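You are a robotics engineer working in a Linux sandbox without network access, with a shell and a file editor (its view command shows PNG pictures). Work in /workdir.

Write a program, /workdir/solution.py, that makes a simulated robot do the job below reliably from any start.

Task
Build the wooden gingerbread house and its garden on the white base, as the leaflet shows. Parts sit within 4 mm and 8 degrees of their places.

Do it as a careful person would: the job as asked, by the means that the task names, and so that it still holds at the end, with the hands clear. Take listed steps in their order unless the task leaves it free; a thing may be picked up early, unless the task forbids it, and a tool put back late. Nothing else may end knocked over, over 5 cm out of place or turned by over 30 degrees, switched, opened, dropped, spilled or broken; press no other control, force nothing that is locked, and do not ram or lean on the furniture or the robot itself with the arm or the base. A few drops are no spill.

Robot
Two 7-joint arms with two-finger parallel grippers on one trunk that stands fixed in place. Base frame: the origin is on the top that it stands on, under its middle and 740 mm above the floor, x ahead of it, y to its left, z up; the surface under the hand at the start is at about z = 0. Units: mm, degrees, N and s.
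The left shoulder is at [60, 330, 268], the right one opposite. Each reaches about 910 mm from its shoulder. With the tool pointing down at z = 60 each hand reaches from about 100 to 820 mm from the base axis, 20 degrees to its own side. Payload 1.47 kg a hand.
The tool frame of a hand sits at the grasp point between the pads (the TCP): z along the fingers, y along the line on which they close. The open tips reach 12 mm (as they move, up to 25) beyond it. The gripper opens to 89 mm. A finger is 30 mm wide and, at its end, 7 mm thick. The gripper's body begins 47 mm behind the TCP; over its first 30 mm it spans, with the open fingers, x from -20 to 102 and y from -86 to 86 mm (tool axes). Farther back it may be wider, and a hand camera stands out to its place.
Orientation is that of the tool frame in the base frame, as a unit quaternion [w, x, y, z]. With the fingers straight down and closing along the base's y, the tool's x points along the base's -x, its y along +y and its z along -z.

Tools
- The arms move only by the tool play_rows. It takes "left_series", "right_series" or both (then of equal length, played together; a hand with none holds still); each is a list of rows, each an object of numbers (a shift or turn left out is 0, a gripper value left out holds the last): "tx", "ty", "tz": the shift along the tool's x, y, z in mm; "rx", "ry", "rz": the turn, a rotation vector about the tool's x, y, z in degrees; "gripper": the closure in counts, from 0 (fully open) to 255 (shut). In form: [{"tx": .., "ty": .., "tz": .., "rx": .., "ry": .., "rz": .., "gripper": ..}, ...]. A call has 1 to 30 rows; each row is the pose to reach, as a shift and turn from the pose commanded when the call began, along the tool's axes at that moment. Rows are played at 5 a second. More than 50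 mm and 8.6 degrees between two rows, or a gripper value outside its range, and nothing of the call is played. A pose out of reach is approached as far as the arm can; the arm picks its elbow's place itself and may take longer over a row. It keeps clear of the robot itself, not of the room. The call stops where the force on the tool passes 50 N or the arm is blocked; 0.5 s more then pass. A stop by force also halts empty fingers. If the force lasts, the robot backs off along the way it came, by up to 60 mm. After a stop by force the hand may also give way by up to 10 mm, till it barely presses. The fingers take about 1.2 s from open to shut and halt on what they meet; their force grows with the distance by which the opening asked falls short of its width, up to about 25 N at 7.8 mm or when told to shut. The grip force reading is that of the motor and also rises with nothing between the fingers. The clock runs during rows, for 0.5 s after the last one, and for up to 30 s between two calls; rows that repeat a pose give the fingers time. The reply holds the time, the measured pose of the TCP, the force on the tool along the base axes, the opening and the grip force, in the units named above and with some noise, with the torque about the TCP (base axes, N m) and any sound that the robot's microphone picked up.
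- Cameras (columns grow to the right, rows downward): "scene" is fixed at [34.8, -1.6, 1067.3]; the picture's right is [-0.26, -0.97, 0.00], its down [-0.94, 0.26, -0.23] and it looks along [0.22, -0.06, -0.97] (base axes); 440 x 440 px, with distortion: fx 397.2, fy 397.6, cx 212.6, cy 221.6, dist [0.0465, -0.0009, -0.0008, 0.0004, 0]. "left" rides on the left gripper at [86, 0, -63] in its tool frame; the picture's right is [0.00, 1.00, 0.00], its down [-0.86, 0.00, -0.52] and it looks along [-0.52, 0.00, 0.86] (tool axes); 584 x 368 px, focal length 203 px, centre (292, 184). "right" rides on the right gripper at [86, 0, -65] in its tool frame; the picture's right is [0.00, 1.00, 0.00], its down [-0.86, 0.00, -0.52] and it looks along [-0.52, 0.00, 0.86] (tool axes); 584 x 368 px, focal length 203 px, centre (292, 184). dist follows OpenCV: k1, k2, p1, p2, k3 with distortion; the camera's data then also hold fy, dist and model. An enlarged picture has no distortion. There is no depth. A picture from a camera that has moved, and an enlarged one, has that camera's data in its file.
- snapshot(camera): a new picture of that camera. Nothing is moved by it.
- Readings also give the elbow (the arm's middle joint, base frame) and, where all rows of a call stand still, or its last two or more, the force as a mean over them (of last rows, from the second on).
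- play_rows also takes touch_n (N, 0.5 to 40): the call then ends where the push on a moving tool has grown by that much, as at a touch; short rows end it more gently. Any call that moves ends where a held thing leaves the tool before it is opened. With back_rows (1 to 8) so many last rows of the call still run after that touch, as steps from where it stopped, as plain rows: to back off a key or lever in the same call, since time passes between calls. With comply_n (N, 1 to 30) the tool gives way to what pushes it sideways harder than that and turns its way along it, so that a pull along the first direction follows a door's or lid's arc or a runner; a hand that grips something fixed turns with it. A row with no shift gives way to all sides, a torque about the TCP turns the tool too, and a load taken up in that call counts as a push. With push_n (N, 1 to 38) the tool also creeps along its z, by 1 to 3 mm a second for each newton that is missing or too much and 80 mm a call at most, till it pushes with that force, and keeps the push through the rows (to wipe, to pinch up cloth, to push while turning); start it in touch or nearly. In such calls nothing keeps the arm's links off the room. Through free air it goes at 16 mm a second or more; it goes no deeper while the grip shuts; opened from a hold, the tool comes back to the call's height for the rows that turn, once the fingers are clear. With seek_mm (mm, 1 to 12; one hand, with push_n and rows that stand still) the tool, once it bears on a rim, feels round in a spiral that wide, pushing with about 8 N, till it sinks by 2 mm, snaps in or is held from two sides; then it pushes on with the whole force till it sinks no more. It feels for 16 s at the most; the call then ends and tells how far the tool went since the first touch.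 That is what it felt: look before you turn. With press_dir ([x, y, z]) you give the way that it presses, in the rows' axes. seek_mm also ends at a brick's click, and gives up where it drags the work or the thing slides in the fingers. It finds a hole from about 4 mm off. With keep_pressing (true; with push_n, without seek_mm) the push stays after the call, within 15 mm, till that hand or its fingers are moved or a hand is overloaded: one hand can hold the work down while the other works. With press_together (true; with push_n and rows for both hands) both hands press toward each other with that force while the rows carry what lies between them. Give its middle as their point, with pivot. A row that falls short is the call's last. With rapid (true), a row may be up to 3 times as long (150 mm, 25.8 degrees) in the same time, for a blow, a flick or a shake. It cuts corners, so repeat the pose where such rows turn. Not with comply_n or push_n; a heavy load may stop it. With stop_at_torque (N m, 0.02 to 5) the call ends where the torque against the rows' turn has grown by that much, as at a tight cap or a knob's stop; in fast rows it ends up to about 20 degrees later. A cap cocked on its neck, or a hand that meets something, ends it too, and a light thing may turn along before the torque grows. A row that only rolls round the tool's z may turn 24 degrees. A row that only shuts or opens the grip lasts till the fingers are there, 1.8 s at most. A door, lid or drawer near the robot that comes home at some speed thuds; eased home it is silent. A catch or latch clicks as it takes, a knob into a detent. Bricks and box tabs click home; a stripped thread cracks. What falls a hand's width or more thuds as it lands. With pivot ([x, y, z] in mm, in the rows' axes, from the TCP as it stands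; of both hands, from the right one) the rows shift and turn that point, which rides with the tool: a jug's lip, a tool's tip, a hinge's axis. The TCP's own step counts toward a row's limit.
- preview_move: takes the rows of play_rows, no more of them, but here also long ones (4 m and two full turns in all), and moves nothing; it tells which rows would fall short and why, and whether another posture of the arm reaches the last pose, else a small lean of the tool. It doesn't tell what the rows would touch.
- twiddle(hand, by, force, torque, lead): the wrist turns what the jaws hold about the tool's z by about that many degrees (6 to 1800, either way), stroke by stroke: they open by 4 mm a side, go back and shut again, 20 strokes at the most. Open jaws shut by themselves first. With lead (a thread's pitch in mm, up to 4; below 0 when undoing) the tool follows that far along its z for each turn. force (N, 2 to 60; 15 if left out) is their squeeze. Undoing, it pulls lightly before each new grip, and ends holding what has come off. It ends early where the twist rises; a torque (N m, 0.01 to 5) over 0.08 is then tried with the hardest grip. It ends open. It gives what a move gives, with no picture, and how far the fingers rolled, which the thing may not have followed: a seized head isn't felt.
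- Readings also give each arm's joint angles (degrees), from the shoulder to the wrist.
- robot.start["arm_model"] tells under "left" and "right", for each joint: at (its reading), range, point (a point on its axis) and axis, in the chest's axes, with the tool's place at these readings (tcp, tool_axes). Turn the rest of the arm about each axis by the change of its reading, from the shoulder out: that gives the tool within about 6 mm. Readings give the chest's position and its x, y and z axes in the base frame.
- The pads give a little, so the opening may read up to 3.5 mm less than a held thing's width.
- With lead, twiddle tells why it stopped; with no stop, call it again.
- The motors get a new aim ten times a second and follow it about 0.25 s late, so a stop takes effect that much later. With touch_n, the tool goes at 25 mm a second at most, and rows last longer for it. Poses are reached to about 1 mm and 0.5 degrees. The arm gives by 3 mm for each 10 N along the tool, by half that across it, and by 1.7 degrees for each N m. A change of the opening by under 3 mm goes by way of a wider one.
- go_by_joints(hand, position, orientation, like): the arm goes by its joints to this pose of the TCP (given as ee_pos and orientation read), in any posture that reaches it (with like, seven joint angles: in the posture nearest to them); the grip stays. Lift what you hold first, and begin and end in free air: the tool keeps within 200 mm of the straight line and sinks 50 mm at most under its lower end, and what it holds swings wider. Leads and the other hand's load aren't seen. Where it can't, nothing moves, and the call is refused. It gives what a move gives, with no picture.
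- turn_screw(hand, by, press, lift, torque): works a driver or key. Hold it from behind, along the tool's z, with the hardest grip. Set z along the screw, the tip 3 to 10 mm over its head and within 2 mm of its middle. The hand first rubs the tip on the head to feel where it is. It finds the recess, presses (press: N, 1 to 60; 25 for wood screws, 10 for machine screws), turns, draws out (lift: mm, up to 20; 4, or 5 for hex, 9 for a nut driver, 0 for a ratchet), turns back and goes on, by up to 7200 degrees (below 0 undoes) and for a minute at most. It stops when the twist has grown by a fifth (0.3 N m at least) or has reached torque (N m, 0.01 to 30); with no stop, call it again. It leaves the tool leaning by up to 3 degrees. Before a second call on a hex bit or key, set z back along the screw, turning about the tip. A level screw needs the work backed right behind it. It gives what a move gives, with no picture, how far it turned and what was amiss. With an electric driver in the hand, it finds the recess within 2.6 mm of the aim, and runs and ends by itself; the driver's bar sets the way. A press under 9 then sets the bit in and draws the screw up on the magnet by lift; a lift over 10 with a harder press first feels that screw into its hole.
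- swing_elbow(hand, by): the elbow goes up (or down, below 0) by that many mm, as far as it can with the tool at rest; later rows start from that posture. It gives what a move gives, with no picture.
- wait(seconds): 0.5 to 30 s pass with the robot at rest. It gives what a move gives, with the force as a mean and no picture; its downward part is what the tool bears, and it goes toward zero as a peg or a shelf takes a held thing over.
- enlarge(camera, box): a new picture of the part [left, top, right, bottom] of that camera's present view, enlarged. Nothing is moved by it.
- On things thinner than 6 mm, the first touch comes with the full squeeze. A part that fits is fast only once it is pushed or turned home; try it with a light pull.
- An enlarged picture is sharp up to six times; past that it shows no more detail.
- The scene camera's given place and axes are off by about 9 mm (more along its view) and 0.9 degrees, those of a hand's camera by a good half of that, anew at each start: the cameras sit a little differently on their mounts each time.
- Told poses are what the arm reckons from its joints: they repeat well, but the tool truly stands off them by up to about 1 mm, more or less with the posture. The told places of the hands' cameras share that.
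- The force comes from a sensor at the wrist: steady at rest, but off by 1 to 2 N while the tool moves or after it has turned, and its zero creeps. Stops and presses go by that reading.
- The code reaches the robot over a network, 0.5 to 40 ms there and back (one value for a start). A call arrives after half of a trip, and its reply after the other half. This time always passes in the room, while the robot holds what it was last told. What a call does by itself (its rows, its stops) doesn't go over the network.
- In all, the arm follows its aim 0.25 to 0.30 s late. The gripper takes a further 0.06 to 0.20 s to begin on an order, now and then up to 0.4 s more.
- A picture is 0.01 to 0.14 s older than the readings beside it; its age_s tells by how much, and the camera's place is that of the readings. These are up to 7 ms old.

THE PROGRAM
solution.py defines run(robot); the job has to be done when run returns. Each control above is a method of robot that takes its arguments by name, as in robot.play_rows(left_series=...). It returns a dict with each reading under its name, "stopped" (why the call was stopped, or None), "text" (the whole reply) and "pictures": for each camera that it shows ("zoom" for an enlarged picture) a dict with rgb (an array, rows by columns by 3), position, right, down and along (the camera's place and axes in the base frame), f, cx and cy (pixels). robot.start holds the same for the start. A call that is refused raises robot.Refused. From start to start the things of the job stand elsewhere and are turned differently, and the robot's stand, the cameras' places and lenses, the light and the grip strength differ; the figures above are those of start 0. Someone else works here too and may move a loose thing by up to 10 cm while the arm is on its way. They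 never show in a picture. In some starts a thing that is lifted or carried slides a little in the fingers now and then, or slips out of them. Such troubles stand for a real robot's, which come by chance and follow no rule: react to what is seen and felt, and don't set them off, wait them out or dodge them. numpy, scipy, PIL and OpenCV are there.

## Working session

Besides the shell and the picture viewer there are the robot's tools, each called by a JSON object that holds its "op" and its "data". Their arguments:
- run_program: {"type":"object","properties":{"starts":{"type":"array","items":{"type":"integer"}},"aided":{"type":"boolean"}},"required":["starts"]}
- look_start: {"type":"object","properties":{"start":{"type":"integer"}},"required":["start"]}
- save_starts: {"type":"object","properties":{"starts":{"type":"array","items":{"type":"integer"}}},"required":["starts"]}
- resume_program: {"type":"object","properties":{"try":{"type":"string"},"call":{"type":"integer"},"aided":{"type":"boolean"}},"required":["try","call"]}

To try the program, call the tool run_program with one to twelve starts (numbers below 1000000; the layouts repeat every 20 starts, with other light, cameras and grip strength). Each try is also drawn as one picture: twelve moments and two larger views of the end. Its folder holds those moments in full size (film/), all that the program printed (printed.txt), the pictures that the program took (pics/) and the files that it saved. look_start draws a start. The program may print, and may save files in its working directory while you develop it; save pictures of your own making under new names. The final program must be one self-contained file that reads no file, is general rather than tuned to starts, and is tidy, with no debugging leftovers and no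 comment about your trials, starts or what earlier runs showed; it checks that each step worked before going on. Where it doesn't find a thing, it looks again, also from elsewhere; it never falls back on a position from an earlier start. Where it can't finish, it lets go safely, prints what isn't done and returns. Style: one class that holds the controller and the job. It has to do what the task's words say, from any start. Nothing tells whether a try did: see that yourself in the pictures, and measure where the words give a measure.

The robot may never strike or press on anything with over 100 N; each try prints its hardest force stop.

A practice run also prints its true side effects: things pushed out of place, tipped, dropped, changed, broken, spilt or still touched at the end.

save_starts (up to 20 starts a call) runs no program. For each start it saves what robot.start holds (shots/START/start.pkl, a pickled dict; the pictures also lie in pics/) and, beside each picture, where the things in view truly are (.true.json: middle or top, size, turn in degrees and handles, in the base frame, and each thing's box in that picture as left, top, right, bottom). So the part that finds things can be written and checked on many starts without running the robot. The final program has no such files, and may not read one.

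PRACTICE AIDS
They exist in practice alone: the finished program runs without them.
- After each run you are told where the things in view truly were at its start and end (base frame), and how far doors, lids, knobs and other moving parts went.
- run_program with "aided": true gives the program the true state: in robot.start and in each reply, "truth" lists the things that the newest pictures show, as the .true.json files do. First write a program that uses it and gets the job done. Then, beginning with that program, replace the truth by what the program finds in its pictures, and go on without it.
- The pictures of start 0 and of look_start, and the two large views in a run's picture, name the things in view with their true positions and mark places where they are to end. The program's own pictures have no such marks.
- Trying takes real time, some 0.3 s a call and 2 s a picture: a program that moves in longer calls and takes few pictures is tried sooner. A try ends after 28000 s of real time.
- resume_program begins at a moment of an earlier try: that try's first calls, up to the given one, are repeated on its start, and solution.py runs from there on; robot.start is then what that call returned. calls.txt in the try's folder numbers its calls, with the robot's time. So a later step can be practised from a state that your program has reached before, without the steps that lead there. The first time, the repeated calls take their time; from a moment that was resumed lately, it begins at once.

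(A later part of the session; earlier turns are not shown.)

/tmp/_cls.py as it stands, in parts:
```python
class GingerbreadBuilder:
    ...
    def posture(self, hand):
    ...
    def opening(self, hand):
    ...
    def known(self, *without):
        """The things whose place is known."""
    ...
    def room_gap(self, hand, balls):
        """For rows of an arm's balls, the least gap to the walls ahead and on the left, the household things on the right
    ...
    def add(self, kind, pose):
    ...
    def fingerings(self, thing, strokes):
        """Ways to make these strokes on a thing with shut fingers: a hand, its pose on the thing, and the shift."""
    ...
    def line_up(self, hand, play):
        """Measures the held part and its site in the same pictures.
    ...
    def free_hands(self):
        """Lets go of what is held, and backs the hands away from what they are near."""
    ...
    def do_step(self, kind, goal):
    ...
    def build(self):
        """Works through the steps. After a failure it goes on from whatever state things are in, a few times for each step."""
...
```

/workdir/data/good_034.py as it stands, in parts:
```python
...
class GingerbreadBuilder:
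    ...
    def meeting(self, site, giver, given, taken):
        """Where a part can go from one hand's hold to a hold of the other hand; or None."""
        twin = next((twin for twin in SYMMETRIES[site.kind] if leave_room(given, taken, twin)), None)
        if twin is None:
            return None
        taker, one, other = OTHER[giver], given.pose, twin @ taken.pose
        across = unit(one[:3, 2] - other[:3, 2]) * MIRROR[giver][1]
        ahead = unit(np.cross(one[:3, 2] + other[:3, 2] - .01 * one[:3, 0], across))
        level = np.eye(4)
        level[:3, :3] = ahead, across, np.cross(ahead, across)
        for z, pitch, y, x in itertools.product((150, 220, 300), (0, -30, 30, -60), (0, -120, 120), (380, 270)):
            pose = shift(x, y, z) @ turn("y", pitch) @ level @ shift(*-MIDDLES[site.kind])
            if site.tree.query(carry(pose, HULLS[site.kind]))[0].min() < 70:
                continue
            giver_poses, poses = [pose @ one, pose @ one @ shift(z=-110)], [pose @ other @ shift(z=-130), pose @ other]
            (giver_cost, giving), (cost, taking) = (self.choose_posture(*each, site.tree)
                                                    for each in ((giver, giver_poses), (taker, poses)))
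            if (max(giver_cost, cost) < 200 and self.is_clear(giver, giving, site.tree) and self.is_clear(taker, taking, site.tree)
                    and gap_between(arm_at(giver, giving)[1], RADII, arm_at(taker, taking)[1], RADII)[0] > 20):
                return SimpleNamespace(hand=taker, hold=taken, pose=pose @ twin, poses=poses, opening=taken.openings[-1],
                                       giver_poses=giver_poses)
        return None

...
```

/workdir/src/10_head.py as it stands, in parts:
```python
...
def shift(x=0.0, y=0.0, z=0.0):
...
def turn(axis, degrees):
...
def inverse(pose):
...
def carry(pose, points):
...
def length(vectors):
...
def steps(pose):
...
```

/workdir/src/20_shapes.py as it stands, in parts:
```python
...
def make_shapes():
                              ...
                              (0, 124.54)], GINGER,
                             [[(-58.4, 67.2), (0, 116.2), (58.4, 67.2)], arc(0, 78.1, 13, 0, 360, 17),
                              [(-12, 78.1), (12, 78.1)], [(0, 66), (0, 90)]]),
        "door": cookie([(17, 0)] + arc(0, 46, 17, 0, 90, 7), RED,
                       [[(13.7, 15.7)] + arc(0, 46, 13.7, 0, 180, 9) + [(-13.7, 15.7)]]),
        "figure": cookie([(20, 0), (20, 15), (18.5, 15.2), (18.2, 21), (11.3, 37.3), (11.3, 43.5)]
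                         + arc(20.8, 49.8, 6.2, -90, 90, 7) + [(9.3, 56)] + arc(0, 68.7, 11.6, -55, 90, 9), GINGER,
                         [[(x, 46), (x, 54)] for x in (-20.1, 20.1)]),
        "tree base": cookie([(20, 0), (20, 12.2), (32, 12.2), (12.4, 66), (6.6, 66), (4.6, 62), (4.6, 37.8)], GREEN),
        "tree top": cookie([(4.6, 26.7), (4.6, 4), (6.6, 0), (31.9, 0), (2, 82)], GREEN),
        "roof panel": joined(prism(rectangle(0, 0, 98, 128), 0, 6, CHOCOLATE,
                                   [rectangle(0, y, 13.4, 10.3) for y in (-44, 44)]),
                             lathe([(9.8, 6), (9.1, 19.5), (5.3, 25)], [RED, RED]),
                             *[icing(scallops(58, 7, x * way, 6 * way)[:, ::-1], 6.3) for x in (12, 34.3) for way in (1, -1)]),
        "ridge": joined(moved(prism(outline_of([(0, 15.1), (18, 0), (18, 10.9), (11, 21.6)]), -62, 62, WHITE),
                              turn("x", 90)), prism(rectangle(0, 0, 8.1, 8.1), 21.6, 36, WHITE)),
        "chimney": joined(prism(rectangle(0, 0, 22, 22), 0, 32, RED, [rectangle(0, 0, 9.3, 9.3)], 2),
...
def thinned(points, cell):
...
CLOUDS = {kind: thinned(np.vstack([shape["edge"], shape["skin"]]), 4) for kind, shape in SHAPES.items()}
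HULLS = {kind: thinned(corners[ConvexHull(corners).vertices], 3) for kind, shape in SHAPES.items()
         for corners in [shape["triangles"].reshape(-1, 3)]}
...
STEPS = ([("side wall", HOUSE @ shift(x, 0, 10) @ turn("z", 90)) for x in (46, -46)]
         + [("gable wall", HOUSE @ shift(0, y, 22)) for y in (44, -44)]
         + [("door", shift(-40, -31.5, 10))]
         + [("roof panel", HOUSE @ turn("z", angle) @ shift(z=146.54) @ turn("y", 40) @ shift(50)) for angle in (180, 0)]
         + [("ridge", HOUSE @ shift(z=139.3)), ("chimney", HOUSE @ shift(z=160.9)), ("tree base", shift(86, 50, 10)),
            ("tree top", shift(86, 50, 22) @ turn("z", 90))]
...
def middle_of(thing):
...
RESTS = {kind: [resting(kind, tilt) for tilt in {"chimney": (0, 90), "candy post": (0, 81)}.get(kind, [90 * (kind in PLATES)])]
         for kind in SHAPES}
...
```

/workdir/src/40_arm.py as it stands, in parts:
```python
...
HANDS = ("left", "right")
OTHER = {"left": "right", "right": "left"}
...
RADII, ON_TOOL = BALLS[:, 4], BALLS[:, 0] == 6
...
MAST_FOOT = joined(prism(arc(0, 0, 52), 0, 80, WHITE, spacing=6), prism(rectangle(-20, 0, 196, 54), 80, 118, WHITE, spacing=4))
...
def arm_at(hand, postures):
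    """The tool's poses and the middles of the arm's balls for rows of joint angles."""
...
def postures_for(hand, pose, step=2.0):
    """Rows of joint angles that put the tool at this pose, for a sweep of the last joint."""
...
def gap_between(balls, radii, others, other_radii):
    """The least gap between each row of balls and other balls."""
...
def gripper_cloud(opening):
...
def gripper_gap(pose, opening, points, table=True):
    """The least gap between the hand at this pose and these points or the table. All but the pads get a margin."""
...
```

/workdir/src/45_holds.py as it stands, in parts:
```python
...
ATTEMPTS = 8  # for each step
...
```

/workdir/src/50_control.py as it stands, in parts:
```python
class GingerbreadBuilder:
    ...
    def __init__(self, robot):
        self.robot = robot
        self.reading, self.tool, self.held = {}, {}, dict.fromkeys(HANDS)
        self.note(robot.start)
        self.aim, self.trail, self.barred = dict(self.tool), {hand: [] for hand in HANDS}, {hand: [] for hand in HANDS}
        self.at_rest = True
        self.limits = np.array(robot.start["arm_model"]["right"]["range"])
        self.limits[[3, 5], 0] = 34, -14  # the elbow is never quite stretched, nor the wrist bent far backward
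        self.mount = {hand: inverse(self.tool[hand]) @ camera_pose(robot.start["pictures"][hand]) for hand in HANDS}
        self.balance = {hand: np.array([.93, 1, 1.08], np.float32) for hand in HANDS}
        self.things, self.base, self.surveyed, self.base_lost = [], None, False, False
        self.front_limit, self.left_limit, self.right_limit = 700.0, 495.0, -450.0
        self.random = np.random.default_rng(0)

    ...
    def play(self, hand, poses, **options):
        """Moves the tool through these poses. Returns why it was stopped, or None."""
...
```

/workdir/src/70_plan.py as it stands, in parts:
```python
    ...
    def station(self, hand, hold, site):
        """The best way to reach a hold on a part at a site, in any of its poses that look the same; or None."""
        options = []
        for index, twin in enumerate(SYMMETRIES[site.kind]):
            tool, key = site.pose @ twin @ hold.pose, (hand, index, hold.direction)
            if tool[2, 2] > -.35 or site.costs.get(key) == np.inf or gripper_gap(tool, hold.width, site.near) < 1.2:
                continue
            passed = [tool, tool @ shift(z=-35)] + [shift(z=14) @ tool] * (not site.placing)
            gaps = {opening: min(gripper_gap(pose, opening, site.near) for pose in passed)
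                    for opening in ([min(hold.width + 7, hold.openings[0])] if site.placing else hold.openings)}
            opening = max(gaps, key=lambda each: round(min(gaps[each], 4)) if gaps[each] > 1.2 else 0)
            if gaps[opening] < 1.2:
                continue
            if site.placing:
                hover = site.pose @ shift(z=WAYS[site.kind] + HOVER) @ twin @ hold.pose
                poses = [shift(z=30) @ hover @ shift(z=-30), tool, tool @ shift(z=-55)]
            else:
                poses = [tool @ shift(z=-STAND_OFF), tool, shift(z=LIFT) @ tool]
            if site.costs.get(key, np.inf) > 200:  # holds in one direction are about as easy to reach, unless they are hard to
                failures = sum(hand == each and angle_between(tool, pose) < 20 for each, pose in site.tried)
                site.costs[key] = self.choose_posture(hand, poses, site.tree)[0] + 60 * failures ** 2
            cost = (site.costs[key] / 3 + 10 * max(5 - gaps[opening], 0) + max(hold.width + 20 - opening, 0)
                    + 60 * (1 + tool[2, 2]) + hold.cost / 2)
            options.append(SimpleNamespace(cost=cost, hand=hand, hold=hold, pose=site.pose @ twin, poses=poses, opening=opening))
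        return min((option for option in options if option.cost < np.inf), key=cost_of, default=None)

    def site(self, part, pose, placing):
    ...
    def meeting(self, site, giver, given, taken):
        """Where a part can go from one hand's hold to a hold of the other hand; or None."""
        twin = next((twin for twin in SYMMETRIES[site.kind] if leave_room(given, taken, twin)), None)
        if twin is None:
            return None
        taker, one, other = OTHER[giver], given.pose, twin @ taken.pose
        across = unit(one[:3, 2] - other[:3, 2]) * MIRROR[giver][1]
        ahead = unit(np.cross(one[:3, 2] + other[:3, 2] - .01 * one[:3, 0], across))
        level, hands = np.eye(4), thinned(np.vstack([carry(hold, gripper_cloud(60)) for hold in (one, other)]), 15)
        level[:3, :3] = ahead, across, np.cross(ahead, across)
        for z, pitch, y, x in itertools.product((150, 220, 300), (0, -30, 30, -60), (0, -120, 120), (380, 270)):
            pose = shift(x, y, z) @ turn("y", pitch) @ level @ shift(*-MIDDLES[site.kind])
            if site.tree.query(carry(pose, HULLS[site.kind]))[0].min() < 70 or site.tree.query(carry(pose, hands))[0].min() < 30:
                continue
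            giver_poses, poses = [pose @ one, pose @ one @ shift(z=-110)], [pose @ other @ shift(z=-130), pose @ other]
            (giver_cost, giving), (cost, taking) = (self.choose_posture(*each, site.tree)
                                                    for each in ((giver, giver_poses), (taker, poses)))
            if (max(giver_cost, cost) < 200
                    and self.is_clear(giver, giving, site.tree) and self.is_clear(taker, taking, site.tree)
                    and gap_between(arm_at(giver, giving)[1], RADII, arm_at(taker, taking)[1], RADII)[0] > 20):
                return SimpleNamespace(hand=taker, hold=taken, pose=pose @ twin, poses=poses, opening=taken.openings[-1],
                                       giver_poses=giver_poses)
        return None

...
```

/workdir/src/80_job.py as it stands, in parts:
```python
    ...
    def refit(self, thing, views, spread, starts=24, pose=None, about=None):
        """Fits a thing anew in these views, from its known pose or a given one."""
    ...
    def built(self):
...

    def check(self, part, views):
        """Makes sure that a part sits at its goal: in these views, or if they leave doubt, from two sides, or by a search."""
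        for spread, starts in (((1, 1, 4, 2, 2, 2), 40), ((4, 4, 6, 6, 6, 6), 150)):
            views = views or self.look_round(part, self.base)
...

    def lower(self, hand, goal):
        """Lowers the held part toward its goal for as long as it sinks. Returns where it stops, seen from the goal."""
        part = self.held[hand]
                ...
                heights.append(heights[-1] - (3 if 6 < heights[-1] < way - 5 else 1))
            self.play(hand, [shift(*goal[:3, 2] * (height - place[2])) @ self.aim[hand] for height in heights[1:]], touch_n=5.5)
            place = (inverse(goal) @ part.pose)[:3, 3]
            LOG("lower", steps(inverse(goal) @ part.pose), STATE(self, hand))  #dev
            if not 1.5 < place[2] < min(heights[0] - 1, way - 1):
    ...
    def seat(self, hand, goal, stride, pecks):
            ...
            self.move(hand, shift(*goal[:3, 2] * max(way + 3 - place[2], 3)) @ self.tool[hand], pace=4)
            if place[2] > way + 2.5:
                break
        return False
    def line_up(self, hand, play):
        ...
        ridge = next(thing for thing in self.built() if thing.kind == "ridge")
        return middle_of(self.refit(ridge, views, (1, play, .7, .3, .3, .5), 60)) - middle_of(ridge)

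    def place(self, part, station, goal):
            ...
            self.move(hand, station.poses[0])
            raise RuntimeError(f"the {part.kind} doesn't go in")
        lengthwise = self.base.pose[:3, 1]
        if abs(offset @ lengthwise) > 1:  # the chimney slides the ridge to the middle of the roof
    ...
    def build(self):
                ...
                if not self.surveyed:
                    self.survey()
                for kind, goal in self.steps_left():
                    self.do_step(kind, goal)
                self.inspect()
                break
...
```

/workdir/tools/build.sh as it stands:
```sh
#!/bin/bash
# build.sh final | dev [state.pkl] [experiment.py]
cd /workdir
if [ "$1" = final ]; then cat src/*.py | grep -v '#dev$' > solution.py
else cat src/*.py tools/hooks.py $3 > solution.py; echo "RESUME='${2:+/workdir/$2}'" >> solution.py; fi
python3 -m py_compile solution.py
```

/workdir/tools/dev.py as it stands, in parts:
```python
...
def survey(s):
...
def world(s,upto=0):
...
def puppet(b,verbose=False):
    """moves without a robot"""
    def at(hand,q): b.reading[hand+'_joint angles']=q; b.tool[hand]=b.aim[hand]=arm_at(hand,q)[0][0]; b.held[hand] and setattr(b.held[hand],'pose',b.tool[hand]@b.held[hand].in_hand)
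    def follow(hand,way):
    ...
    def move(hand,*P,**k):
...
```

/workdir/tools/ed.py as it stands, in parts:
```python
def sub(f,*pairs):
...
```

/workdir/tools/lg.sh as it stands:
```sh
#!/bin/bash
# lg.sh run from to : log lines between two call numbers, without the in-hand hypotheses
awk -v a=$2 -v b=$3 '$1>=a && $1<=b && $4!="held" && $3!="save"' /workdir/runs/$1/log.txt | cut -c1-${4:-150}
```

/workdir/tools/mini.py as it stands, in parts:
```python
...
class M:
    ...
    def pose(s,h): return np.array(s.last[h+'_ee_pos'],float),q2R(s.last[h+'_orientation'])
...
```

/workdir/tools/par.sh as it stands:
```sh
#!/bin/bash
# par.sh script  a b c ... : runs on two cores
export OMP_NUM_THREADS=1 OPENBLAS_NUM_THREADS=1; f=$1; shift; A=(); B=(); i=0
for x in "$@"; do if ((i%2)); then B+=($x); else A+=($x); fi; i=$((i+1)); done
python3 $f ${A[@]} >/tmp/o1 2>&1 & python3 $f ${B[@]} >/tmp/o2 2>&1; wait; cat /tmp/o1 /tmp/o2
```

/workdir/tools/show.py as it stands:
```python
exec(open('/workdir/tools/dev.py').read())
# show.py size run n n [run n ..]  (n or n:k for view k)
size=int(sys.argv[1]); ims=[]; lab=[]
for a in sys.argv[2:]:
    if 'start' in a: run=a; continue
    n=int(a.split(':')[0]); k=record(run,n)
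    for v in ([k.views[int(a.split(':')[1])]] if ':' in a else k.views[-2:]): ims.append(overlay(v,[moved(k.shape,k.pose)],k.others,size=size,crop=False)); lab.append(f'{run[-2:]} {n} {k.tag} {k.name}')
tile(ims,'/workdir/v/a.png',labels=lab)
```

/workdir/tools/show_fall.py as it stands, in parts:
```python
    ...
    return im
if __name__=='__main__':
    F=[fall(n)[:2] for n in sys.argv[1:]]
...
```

View /workdir/v/a.png

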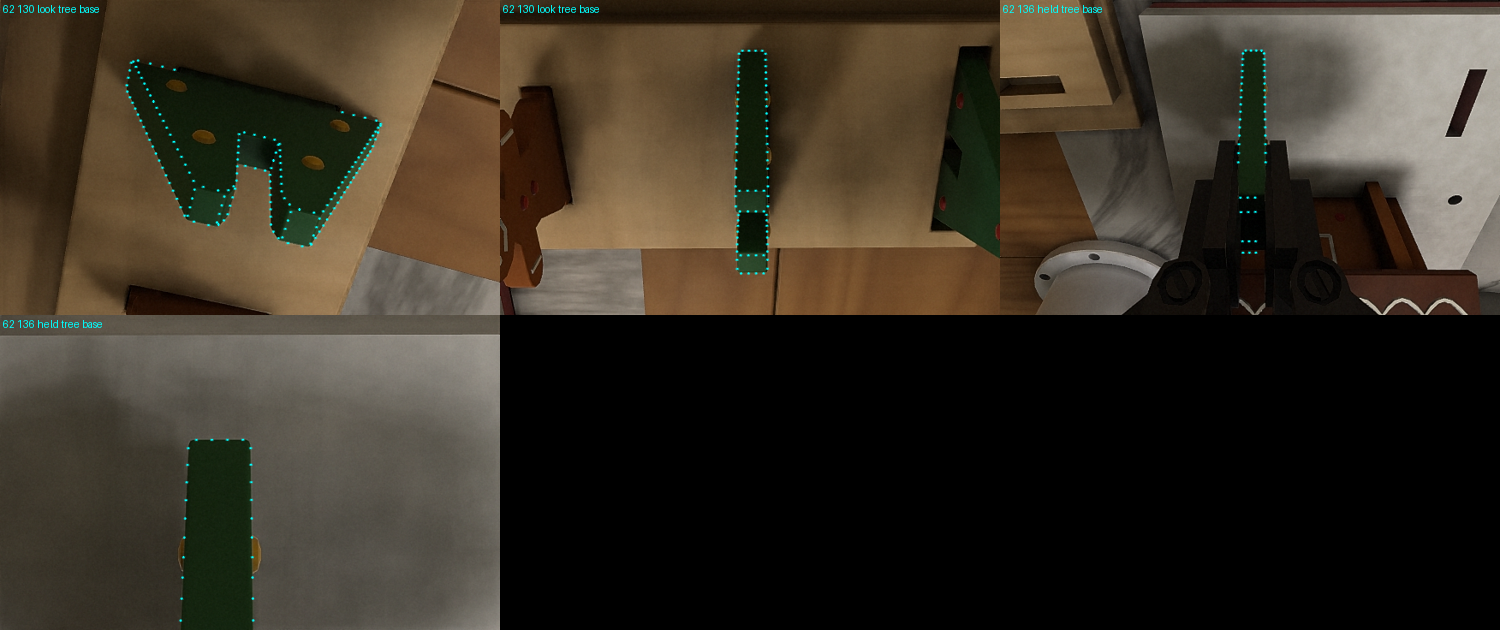

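```bash
cd /workdir && python3 - <<'E'
import sys; sys.path.insert(0,'tools')
from ed import *
sub('src/20_shapes.py','(20, 12.2), (32, 12.2), (12.4, 66)','(20, 12.2), (31.5, 12.2), (12.4, 66)')
sub('src/70_plan.py',
'''        level, hands = np.eye(4), thinned(np.vstack([carry(hold, gripper_cloud(60)) for hold in (one, other)]), 15)
        level[:3, :3] = ahead, across, np.cross(ahead, across)
''','''        level = np.eye(4)
        level[:3, :3] = ahead, across, np.cross(ahead, across)
        hands = thinned(np.vstack([carry(hold @ shift(z=-back), gripper_cloud(60))
                                   for hold in (one, other) for back in (0, 45, 90, 130)]), 15)
''',
'''            if site.costs.get(key, np.inf) > 200:''','''            if min(gripper_gap(pose, opening, site.near) for pose in poses[::2]) < 1.2:
                continue
            if site.costs.get(key, np.inf) > 200:''')
sub('src/50_control.py','''        self.things, self.base, self.surveyed, self.base_lost = [], None, False, False
''','''        self.things, self.doubted, self.base, self.surveyed, self.base_lost = [], [], None, False, False
''')
sub('src/80_job.py',
'''            self.play(hand, [shift(*goal[:3, 2] * (height - place[2])) @ self.aim[hand] for height in heights[1:]], touch_n=5.5)
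''','''            self.play(hand, [shift(*goal[:3, 2] * (height - place[2])) @ self.aim[hand] for height in heights[1:]],
                      touch_n=10 if place[2] < way - 15 else 5.5)  # a long slot may rub
''',
'''            if place[2] > way + 2.5:
''','''            if not 0 < place[2] < way + 2.5:
''',
'''        return middle_of(self.refit(ridge, views, (1, play, .7, .3, .3, .5), 60)) - middle_of(ridge)
''','''        fit = self.refit(ridge, views, (1, play, .7, .3, .3, .5), 60)
        if fit.score < .35:
            self.doubt_latest("the ridge isn't where it was")
        return middle_of(fit) - middle_of(ridge)
''',
'''            raise RuntimeError(f"the {part.kind} doesn't go in")
''','''            self.doubt_latest(f"the {part.kind} doesn't go in")
''',
'''    def lower(self, hand, goal):
''','''    def doubt_latest(self, trouble):
        """Ends an attempt to seat a part. The parts of the step before then have to be checked again."""
        done = [kind for kind, _ in STEPS if any(thing.kind == kind for thing in self.built())]
        self.doubted = [thing for thing in self.built() if thing.kind in done[-1:]]
        raise RuntimeError(trouble)

    def lower(self, hand, goal):
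''',
'''                    self.survey()
''','''                    self.survey()
                while self.doubted:
                    self.check(self.doubted.pop())
''',
'''    def check(self, part, views):
''','''    def check(self, part, views=None):
''')
E
cat > /tmp/l1.py <<'E'
exec(open('/workdir/tools/dev.py').read())
for s in range(20):
    b=world(s); T={}
    for t in b.things: T.setdefault(t.kind,[]).append(t)
    r=T['rack'][0].pose[:3,3]; f=lambda t:'(%d %d %d)'%(middle_of(t)[0],middle_of(t)[1]-r[1],middle_of(t)[2])
    print(s,'rack',r[:2].round(),'base',f(b.base),'%d'%steps(b.base.pose)[5],' '.join(k[:2]+''.join(map(f,T.get(k,[]))) for k in('tray','roof panel','ridge','chimney','candy post')))
E
python3 /tmp/l1.py; grep -n "^RESTS" -B12 -A6 src/20_shapes.py
```

```text
0 rack [361. 214.] base (306 -305 10) -178 tr ro(181 -557 18)(425 -506 33) ri(436 -629 29) ch(255 -763 16) ca(200 -711 30)(478 -710 30)
1 rack [347. 182.] base (295 -259 11) 0 tr ro(282 -472 33)(496 -617 22) ri(166 -636 24) ch(337 -642 26) ca(441 -384 9)(291 -686 30)
2 rack [371. 407.] base (184 -253 11) 0 tr(360 -537 10) ro(184 -561 19)(429 -468 33) ri(173 -389 19) ch(390 -588 26) ca(348 -615 40)(248 -676 30)
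3 rack [367. 318.] base (333 -296 10) -89 tr ro(156 -499 13)(425 -510 33) ri(322 -687 29) ch(425 -631 26) ca(524 -558 30)(465 -587 40)
4 rack [352. 314.] base (284 -290 11) 0 tr ro(179 -505 16)(451 -712 19) ri(508 -564 27) ch(196 -638 16) ca(486 -407 30)(444 -387 30)
5 rack [355. 320.] base (313 -256 11) 2 tr ro(132 -488 17)(408 -505 33) ri(335 -672 29) ch(447 -626 26) ca(406 -428 30)(278 -395 30)
6 rack [366. 316.] base (336 -290 10) -89 tr ro(189 -531 19)(421 -524 33) ri(499 -711 28) ch(285 -763 16) ca(183 -384 30)(343 -622 40)
7 rack [325. 266.] base (237 -292 11) -17 tr ro(235 -508 33)(375 -508 33) ri(434 -711 25) ch(259 -738 13) ca(257 -661 40)(152 -740 30)
8 rack [362. 209.] base (280 -310 10) -175 tr(355 -569 11) ro(285 -501 33)(425 -501 33) ri(324 -703 37) ch(526 -613 15) ca(225 -578 40)(490 -706 30)
9 rack [359. 402.] base (355 -272 11) -89 tr(355 -562 11) ro(178 -551 16)(425 -494 33) ri(400 -587 29) ch(182 -677 11) ca(207 -332 30)(244 -718 30)
10 rack [360. 207.] base (207 -254 11) 3 tr ro(285 -499 33)(440 -331 13) ri(489 -583 23) ch(324 -728 11) ca(291 -630 40)(167 -486 30)
11 rack [364. 316.] base (328 -277 10) -91 tr ro(285 -508 33)(425 -508 33) ri(411 -650 29) ch(488 -630 26) ca(207 -604 30)(191 -437 30)
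12 rack [355. 220.] base (363 -283 11) -92 tr ro(285 -512 33)(425 -512 33) ri(169 -711 22) ch(447 -740 18) ca(203 -385 30)(191 -609 30)
13 rack [307. 196.] base (273 -283 11) -167 tr ro(235 -488 33)(375 -488 33) ri(260 -721 19) ch(144 -625 16) ca(323 -651 40)(150 -695 30)
14 rack [343. 495.] base (374 -296 11) 0 tr ro(157 -622 17)(425 -487 33) ri(165 -382 19) ch(429 -731 16) ca(519 -545 30)(325 -624 40)
15 rack [305. 223.] base (304 -292 11) -16 tr ro(242 -533 33)(382 -529 33) ri(356 -749 33) ch(196 -721 26) ca(113 -302 30)(123 -641 30)
16 rack [309. 361.] base (266 -285 11) -94 tr ro(106 -535 18)(375 -502 33) ri(349 -595 29) ch(328 -731 12) ca(257 -547 40)(254 -641 40)
17 rack [316. 169.] base (308 -287 11) -18 tr ro(248 -508 33)(388 -508 33) ri(232 -756 19) ch(303 -587 26) ca(306 -637 40)(127 -716 30)
18 rack [362. 301.] base (265 -286 11) 174 tr ro(288 -495 33)(500 -640 23) ri(314 -656 29) ch(513 -537 16) ca(378 -427 14)(187 -636 30)
19 rack [348. 310.] base (306 -289 11) 4 tr ro(304 -492 33)(444 -496 33) ri(494 -703 29) ch(315 -682 26) ca(434 -653 40)(164 -526 30)
208-        inside = (carry(inverse(pose), points) @ planes[:, :3].T + planes[:, 3] < 0).all(1)
209-        return inside.sum() // 3 + (carry(pose, HULLS[thing.kind])[:, 2] < -.5).any()
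210-
211-    return min((shift(z=rise) @ thing.pose for rise in np.arange(0, 3.6, .5)), key=sunk)
212-
213-
214-def resting(kind, tilt):
215-    """The pose of a thing that rests on the table at the origin, tipped over by this angle."""
216-    pose = turn("x", tilt) @ shift(z=-MIDDLES[kind][2])
217-    return shift(z=-carry(pose, HULLS[kind])[:, 2].min()) @ pose
218-
219-
220:RESTS = {kind: [resting(kind, tilt) for tilt in {"chimney": (0, 90), "candy post": (0, 81)}.get(kind, [90 * (kind in PLATES)])]
221-         for kind in SHAPES}
222-SYMMETRIES = {kind: [turn("z", angle) for angle in range(0, 360, 360 if kind in FURNITURE else 180)] for kind in SHAPES}
223-SYMMETRIES["candy post"] = [turn("z", angle) for angle in range(0, 360, 30)]
224-SYMMETRIES["chimney"] = [turn("z", angle) @ flip for flip in (np.eye(4), shift(z=32) @ turn("x", 180))
225-                         for angle in range(0, 360, 90)]
226-
```

```bash
cd /workdir && grep -n "doubt_latest\|self.doubted\|31.5, 12.2\|for back in (0, 45\|poses\[::2\]" src/*.py | cut -c1-150; ls data | head -50 | tr '\n' ' '; sed -n 182,206p src/20_shapes.py; grep -n '"tray"' -A4 src/20_shapes.py | head -20
```

```text
src/20_shapes.py:140:        "tree base": cookie([(20, 0), (20, 12.2), (31.5, 12.2), (12.4, 66), (6.6, 66), (4.6, 62), (4.6, 37.8)], GREEN),
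src/50_control.py:14:        self.things, self.doubted, self.base, self.surveyed, self.base_lost = [], [], None, False, False
src/70_plan.py:21:            if min(gripper_gap(pose, opening, site.near) for pose in poses[::2]) < 1.2:
src/70_plan.py:56:                                   for hold in (one, other) for back in (0, 45, 90, 130)]), 15)
src/80_job.py:153:    def doubt_latest(self, trouble):
src/80_job.py:156:        self.doubted = [thing for thing in self.built() if thing.kind in done[-1:]]
src/80_job.py:216:            self.doubt_latest("the ridge isn't where it was")
src/80_job.py:231:            self.doubt_latest(f"the {part.kind} doesn't go in")
src/80_job.py:322:                while self.doubted:
src/80_job.py:323:                    self.check(self.doubted.pop())
cal0.pkl cal1.pkl cal10.pkl cal11.pkl cal12.pkl cal13.pkl cal14.pkl cal15.pkl cal16.pkl cal17.pkl cal18.pkl cal19.pkl cal2.pkl cal3.pkl cal4.pkl cal5.pkl cal6.pkl cal7.pkl cal8.pkl cal9.pkl drop11.0.pkl drop11.1.pkl drop11.2.pkl drop11.3.pkl drop11.5.pkl drop11.6.pkl drop11.7.pkl drop11.8.pkl drop11.9.pkl drop3.0.pkl drop3.1.pkl drop3.2.pkl drop3.3.pkl drop3.4.pkl drop3.5.pkl drop3.6.pkl drop3.7.pkl drop3.8.pkl drop3.9.pkl drop4.0.pkl drop4.1.pkl drop4.2.pkl drop4.3.pkl drop4.4.pkl drop4.5.pkl drop4.6.pkl drop4.7.pkl drop4.8.pkl drop4.9.pkl drop6.1.pkl def below(shape, height):
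    """A shape without its edge and skin points above this height."""
    low = {"edge": ("edge", "along", "sides", "side_paints", "sort"), "skin": ("skin", "outward", "paint")}
    return dict(shape, **{key: shape[key][shape[points][:, 2] < height] for points, keys in low.items() for key in keys})


# What a thing is first recognised by.
LOOKS = dict(SHAPES, base=snow(), leaflet=below(SHAPES["leaflet"], 30),
             rack=joined(SHAPES["rack"], *[moved(SHAPES[kind], pose) for kind, pose in RACK]))


def middle_of(thing):
    return carry(thing.pose, MIDDLES[thing.kind])


def overlap(thing, other):
    """The share of one placed thing that lies within the box round another."""
    local = carry(inverse(other.pose) @ thing.pose, CLOUDS[thing.kind])
    return np.mean((abs(local - MIDDLES[other.kind]) < np.ptp(HULLS[other.kind], axis=0) / 2 + 1).all(1))


def unsunk(thing, points):
    """A thing's pose, raised by the few mm by which it seems to lie within the table or these points."""
    planes = ConvexHull(HULLS[thing.kind]).equations

123:        "tray": joined(board, prism(rectangle(65, -100, 90, 26), 10, 22, WOOD, spacing=4),
124-                       *[prism(rectangle(x, y, 8, 50), 10, 20, WOOD, spacing=4) for x in (-98, -38) for y in (-70, 70)]),
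125-        "leaflet": moved(prism(rectangle(0, 148, 420, 296), -2, 0, WHITE, spacing=7), turn("x", 63)),
126-        "side wall": cookie([(62, 0), (62, 87.8), (50.6, 87.8), (48.6, 83.8), (48.6, 46.1), (39.4, 46.1), (39.4, 83.8),
127-                             (37.4, 87.8)], GINGER,
--
166:FURNITURE = ("base", "rack", "tray", "leaflet")
167-PLATES = ("side wall", "gable wall", "door", "figure", "tree base", "tree top")
168-
169-# The leaflet's steps in order: each part and its pose on the base.
170-HOUSE = shift(-40, 25, 0)
```

```bash
cd /workdir && cat > tools/audit.py <<'E'
exec(open('/workdir/tools/dev.py').read())
def synthetic(n):
    b=world(n%20); rnd=np.random.default_rng(n); T=lambda k:[t for t in b.things if t.kind==k]
    rack=T('rack')[0].pose[:3,3]; b.front_limit=705 if n%20 in(7,13,15,16,17) else 755
    on=[t for t in T('roof panel') if middle_of(t)[2]>30]
    if not T('tray'):
        w=world(8); P=[t for t in w.things if t.kind=='tray'][0].pose.copy()
        P[:2,3]=(b.front_limit-400,(middle_of(on[0])[1] if on else rack[1]-505)-68); b.add('tray',P)
    if n<20: return b
    def free(t,P,gap,skip=()):
        pts=np.vstack([MAST_FOOT['edge']]+[carry(o.pose,CLOUDS[o.kind]) for o in b.known(t,*skip)]); c=carry(P,CLOUDS[t.kind])
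        return cKDTree(pts[:,:2]).query(c[:,:2])[0].min()>gap and min(length(c[:,:2]-(60,y)).min() for y in(330,-330))>110
    loose=[t for t in b.things if t.kind in('roof panel','ridge','chimney','candy post') and (carry(t.pose,HULLS[t.kind])[:,2].min()<5 or rnd.random()<.4)]
    for _ in range(200):
        P=shift(rack[0]+rnd.uniform(-180,25),rack[1]+rnd.uniform(-310,-250))@turn('z',90*rnd.integers(4)+rnd.choice([3,15])*rnd.uniform(-1,1))
        if free(b.base,P,20,loose): b.base.pose=P; break
    for t in loose: t.pose=None
    for t in loose:
        for _ in range(5000):
            P=shift(rack[0]+rnd.uniform(-200,165),rack[1]+rnd.uniform(-765,-300))@turn('z',rnd.uniform(0,360))@RESTS[t.kind][0 if rnd.random()<.6 else -1]
            if free(t,P,18): t.pose=P; break
    return b
def ghost(b,out,verbose=False):
    S=SimpleNamespace(target=None,tag='',legs=0)
    def at(hand,q):
        b.reading[hand+'_joint angles']=q; b.tool[hand]=b.aim[hand]=arm_at(hand,q)[0][0]
        if b.held[hand]: b.held[hand].pose=b.tool[hand]@b.held[hand].in_hand
    def audit(hand,Q,what,free=False):
        held=b.held[hand]; others=b.known(held,None if free else S.target); worst={}
        pts=[carry(t.pose,CLOUDS[t.kind]) for t in others]; tree=cKDTree(np.vstack(pts)); P,B=arm_at(hand,np.array(Q)); o=OTHER[hand]
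        worst['hand']=min(gripper_gap(p,round(b.opening(hand),1),tree.data) for p in P)+1
        worst['arm']=(tree.query(B[:,8:-6])[0]-RADII[8:-6]).min()
        OB=arm_at(o,b.posture(o))[1]; worst['arms']=gap_between(B[:,:-6],RADII[:-6],OB,RADII).min()
        worst['room']=b.room_gap(hand,B).min()
        if held and free: worst['load']=min(tree.query(carry(p@held.in_hand,CLOUDS[held.kind]))[0].min() for p in P)-3
        for k,v in worst.items():
            if v<0: out.append('{%s %s %s %s %.0f}'%(S.tag,sys._getframe(3).f_code.co_name,what,k,v))
    def follow(hand,way):
        for q in way:
            audit(hand,np.linspace(b.posture(hand),q,25),'leg',True); at(hand,q); b.trail[hand].append(q); S.legs+=1
            if verbose: print('  ',hand,q.round(),b.tool[hand][:3,3].round())
        return []
    def play(hand,poses,**k):
        Q=[b.posture(hand)]
        for P in poses[::-1][::max(len(poses)//8,1)][::-1]:
            q=postures_for(hand,P,.5); Q.append(q[length(q-Q[-1]).argmin()])
        audit(hand,Q,'line'); at(hand,Q[-1])
    def grip(hand,w):
        b.reading[hand+'_width']=min(w,88.7) if w else S.width; (lambda:audit(hand,[b.posture(hand)],'grip'))()
    pick,plan=b.pick,b.plan
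    def pick2(part,st): S.target,S.width=part,st.hold.width; pick(part,st)
    def lower(hand,goal): b.move(hand,goal@inverse(b.held[hand].in_hand)); return np.zeros(3)
    def refit(thing,views,spread,starts=0,pose=None,about=None): return SimpleNamespace(pose=thing.pose if pose is None else pose,score=.9,latest=.9,outline=.9,points=200,kind=thing.kind)
    def drag(thing,strokes,force):
        for hand,tool,way in itertools.islice(b.fingerings(thing,strokes),1): thing.pose=shift(*way)@thing.pose; out.append('DRAG')
    nothing=lambda *a,**k:None
    b.follow,b.play,b.grip,b.pick,b.lower,b.refit,b.drag=follow,play,grip,pick2,lower,refit,drag
    b.rest=b.picture=b.close_view=b.find_site=b.lose=nothing; b.base.last_place=middle_of(b.base)
    return S
if __name__=='__main__':
  for n in map(int,sys.argv[1:]):
    b=synthetic(n); out=[]; t0=time.time(); S=ghost(b,out)
    def LOG(*a):
        if a[0]=='=====' and a[3]>300: out.append(a[1][:4]+''.join(x[0].upper() for x in a[2].split('-'))+'%d'%a[3])
    for k,G in STEPS:
        S.tag=k[:6]
        for i in range(3):
            try: b.free_hands(); b.do_step(k,G); break
            except RuntimeError as e: out.append('<%s: %s>'%(k,str(e).replace('the ','')[-32:]))
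        else:
            t=[t for t in b.things if t.kind==k and t.goal is None][0]; out.append('FAILED@%s'%middle_of(t).round()); b.held=dict.fromkeys(HANDS); t.pose=b.base.pose@G; t.goal=G
    print(n,' '.join(dict.fromkeys(out)),'legs %d %.0fs'%(S.legs,time.time()-t0),flush=True)
E
timeout 575 tools/par.sh tools/audit.py 9 10 13 8 0 1 2 3 4 5 6 7
```

```text
9 chimRL536 legs 71 88s
13 {side w arrives leg room -40} legs 73 77s
0 {side w sight grip room -13} {side w travel leg room -15} legs 67 63s
2  legs 62 61s
4 {side w sight grip room -10} {side w travel leg room -11} legs 66 68s
6 {side w sight grip room -70} {side w travel leg room -70} legs 74 59s
10 {side w arrives leg room -44} legs 65 80s
8 {side w sight grip room -2} {side w travel leg room -3} legs 73 54s
1 {side w arrives leg room -16} legs 65 64s
3  legs 74 73s
5  legs 62 47s
7 {side w sight grip room -73} {side w travel leg room -73} legs 66 94s
```

```bash
cd /workdir && sed -i "s/worst\['room'\]=b.room_gap(hand,B).min()/worst['room']=b.room_gap(hand,B).min() if b.trail[hand] else 0/" tools/audit.py && (nohup tools/par.sh tools/audit.py 11 12 14 15 16 17 18 19 $(seq 20 79) > /tmp/audit1.txt 2>&1 &) ; cat > /tmp/x3.py <<'E'
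def experiment(b):
    try: b.line_up('right',1.2)
    except RuntimeError as e: print(e)
    globals().update(STEPS=STEPS[:9],ATTEMPTS=2)
    b.build()
E
tools/build.sh dev runs/040_start169/state442.pkl /tmp/x3.py
```

```text
(no output)
```

{"op": "resume_program", "data": {"try": "040_start169", "call": 442}}

```text
start 169: the program ran to its end; ended at 862 s after 129 calls; force stops 0; side effects: none; picture: runs/041_start169/film.png
truly, at the start (base frame, mm): snow base middle [355.0, 130.0, 11.0], turned -90.0 degrees; side wall middle [323.0, 454.0, 54.0], turned -89.0 degrees; side wall middle [255.0, 454.0, 54.0], turned -89.0 degrees; gable wall middle [459.0, 456.0, 72.0], turned -89.0 degrees; gable wall middle [391.0, 455.0, 72.0], turned -89.0 degrees; roof panel middle [180.0, -149.0, 19.0], turned -21.0 degrees; roof panel middle [425.0, -92.0, 33.0], turned -90.0 degrees; icing ridge middle [400.0, -185.0, 29.0], turned -90.0 degrees; chimney middle [183.0, -275.0, 11.0], turned 58.0 degrees; toy door middle [257.0, 317.0, 42.0], turned -89.0 degrees; tree base middle [393.0, 318.0, 43.0], turned -89.0 degrees; tree top middle [461.0, 319.0, 51.0], turned -89.0 degrees; cookie figure middle [325.0, 318.0, 50.0], turned -89.0 degrees; candy post middle [207.0, 70.0, 30.0], turned 100.0 degrees; candy post middle [244.0, -316.0, 30.0], turned 104.0 degrees; gingerbread house leaflet middle [627.0, 144.0, 133.0], turned -91.0 degrees
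truly, at the end (base frame, mm): snow base middle [356.0, 135.0, 11.0], turned -90.0 degrees; side wall middle [380.0, 221.0, 54.0], turned -180.0 degrees; side wall middle [381.0, 129.0, 54.0], turned -180.0 degrees; gable wall middle [337.0, 175.0, 84.0], turned -90.0 degrees; gable wall middle [425.0, 175.0, 84.0], turned 90.0 degrees; roof panel middle [382.0, 128.0, 124.0], turned 90.0 degrees; roof panel middle [381.0, 221.0, 124.0], turned -90.0 degrees; icing ridge middle [383.0, 208.0, 151.0], turned -90.0 degrees; chimney middle [199.0, 184.0, 16.0], turned -135.0 degrees; toy door middle [324.0, 176.0, 42.0], turned 90.0 degrees; tree base middle [393.0, 318.0, 43.0], turned -89.0 degrees; tree top middle [461.0, 319.0, 51.0], turned -89.0 degrees; cookie figure middle [325.0, 318.0, 50.0], turned -89.0 degrees; candy post middle [207.0, 70.0, 30.0], turned 100.0 degrees; candy post middle [244.0, -316.0, 30.0], turned 104.0 degrees; wall board middle [358.0, 403.0, 11.0], turned -89.0 degrees
the ridge isn't where it was
Trouble: the ridge doesn't sit right
Trouble: the fingers didn't get hold of the ridge
Not done: ridge, chimney
```

```bash
cd /workdir; tools/lg.sh 041_start169 440 600 150; cat /tmp/o1 /tmp/o2; n=$(grep "look ridge" runs/041_start169/log.txt | tail -1 | sed 's/.*#\([0-9]*\).*/\1/'); python3 tools/show.py 600 041_start169 $n $((n-2))
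```

```text
445 628s hold [-0.07 0.30 0.11 0.06 -0.14 -0.04]
446 628s #5 site site 0.51(0.58 0.62) n1238 [0.08 -0.12 -0.02 0.02 0.04 -0.07]
446 628s #6 look ridge 0.22(0.29 0.46) n324 [0.22 -0.30 -0.18 -0.02 -0.11 0.13]
461 653s #7 site site 0.52(0.61 0.61) n3957 [-0.06 0.21 -0.52 -0.14 -0.03 -0.06]
461 653s #8 look ridge 0.15(0.22 0.38) n966 [-1.00 0.56 0.94 0.30 -3.60 0.03]
461 653s placed ridge [0.13 0.66 0.97 0.30 -3.60 0.03]
461 653s NOTE doubt ridge 0.15 [1.48 3.61]
469 662s #9 site site 0.54(0.63 0.61) n3960 [-0.32 -0.20 0.05 -0.19 0.04 -0.06]
469 662s #10 look ridge 0.24(0.37 0.34) n884 [2.24 4.28 7.88 0.29 -5.74 0.16]
469 662s placed ridge [4.04 4.38 7.97 0.29 -5.74 0.16]
469 662s NOTE doubt ridge 0.24 [9.25 5.75]
476 666s #11 anyhow ridge 0.65(0.65 1.00) n397 
482 678s #12 anyhow ridge 0.45(0.45 0.95) n295 
482 678s NOTE find ridge 0.65 0.45 0.00 [303.29 -7.71 15.51] [-0.96 -0.02 -0.27]
488 693s #13 anyhow ridge 0.37(0.38 0.96) n399 
488 693s NOTE find ridge 0.35 0.37 0.00 [33.35 -51.77 14.65] [-0.01 0.00 1.00]
495 701s #14 anyhow ridge 0.47(0.47 0.98) n361 
501 712s #15 anyhow ridge 0.43(0.43 0.92) n244 
501 712s NOTE find ridge 0.47 0.43 0.00 [296.54 242.11 24.04] [1.00 -0.02 0.02]
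509 732s #16 anyhow ridge 0.36(0.36 1.00) n347 
509 732s NOTE find ridge 0.42 0.36 0.00 [13.29 194.07 22.32] [-0.70 -0.09 -0.71]
516 742s #17 anyhow ridge 0.60(0.60 0.89) n278 
522 755s #18 anyhow ridge 0.41(0.41 0.97) n247 
522 755s NOTE find ridge 0.60 0.41 0.00 [391.50 98.98 30.84] [0.08 0.00 1.00]
529 767s #19 anyhow ridge 0.69(0.69 1.00) n264 
538 788s #20 anyhow ridge 0.38(0.38 1.00) n318 
538 788s NOTE find ridge 0.41 0.38 0.00 [11.78 207.15 22.29] [0.72 0.06 -0.69]
545 796s #21 anyhow ridge 0.66(0.66 1.00) n393 
551 808s #22 anyhow ridge 0.43(0.43 1.00) n348 
551 808s NOTE find ridge 0.66 0.43 0.00 [140.90 -52.38 19.28] [-1.00 -0.01 0.03]
551 808s FAIL the ridge doesn't sit right 
551 808s ===== ridge right-left 452.47 [27.74 42.00 4.34 -54.34 -54.34 77.60]
559 844s #23 look ridge 0.50(0.50 0.96) n352 [-1.48 0.02 6.64 0.79 -1.47 1.21]
562 846s #24 look ridge 0.42(0.42 0.96) n472 [0.23 -0.02 -0.02 0.02 -0.16 -0.03]
567 854s grasp [-0.02 -0.09 0.19 0.16 -0.21 -0.09] F[0.0, -0.1, 0.0] M[0.02, 0.0, 0.01] w0.0
569 859s FAIL the fingers didn't get hold of the ridge 
571 862s end, real 1198 s
11  legs 72 63s
14  legs 70 53s
16  legs 76 81s
18  legs 75 69s
Traceback (most recent call last):
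  File "/workdir/tools/audit.py", line 68, in <module>
    try: b.free_hands(); b.do_step(k,G); break
                         ~~~~~~~~~^^^^^
  File "/tmp/_cls.py", line 914, in do_step
    self.find(part)
    ~~~~~~~~~^^^^^^
  File "/tmp/_cls.py", line 477, in find
    for index, trace in enumerate(self.traces_of(part)):
                        ~~~~~~~~~^^^^^^^^^^^^^^^^^^^^^^
  File "/tmp/_cls.py", line 471, in traces_of
    yield self.fit_anyhow(part.kind, views, np.array([x, y, top / 2]), (150, 150, top / 2))
          ~~~~~~~~~~~~~~~^^^^^^^^^^^^^^^^^^^^^^^^^^^^^^^^^^^^^^^^^^^^^^^^^^^^^^^^^^^^^^^^^^
  File "/tmp/_cls.py", line 318, in fit_anyhow
    showing = [view for view in views if view.whole or in_sight(view, middle + CORNERS * reach, []).mean() > .4]
                                         ^^^^^^^^^^
AttributeError: 'NoneType' object has no attribute 'whole'
12  legs 75 69s
15  legs 67 85s
17  legs 73 81s
19  legs 59 69s
21 {roof p free_hands line hand -5} {roof p arrives leg hand -5} legs 81 73s
Traceback (most recent call last):
  File "/workdir/tools/audit.py", line 68, in <module>
    try: b.free_hands(); b.do_step(k,G); break
                         ~~~~~~~~~^^^^^
  File "/tmp/_cls.py", line 914, in do_step
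    self.find(part)
    ~~~~~~~~~^^^^^^
  File "/tmp/_cls.py", line 477, in find
    for index, trace in enumerate(self.traces_of(part)):
                        ~~~~~~~~~^^^^^^^^^^^^^^^^^^^^^^
  File "/tmp/_cls.py", line 471, in traces_of
    yield self.fit_anyhow(part.kind, views, np.array([x, y, top / 2]), (150, 150, top / 2))
          ~~~~~~~~~~~~~~~^^^^^^^^^^^^^^^^^^^^^^^^^^^^^^^^^^^^^^^^^^^^^^^^^^^^^^^^^^^^^^^^^^
  File "/tmp/_cls.py", line 318, in fit_anyhow
    showing = [view for view in views if view.whole or in_sight(view, middle + CORNERS * reach, []).mean() > .4]
                                         ^^^^^^^^^^
AttributeError: 'NoneType' object has no attribute 'whole'
```

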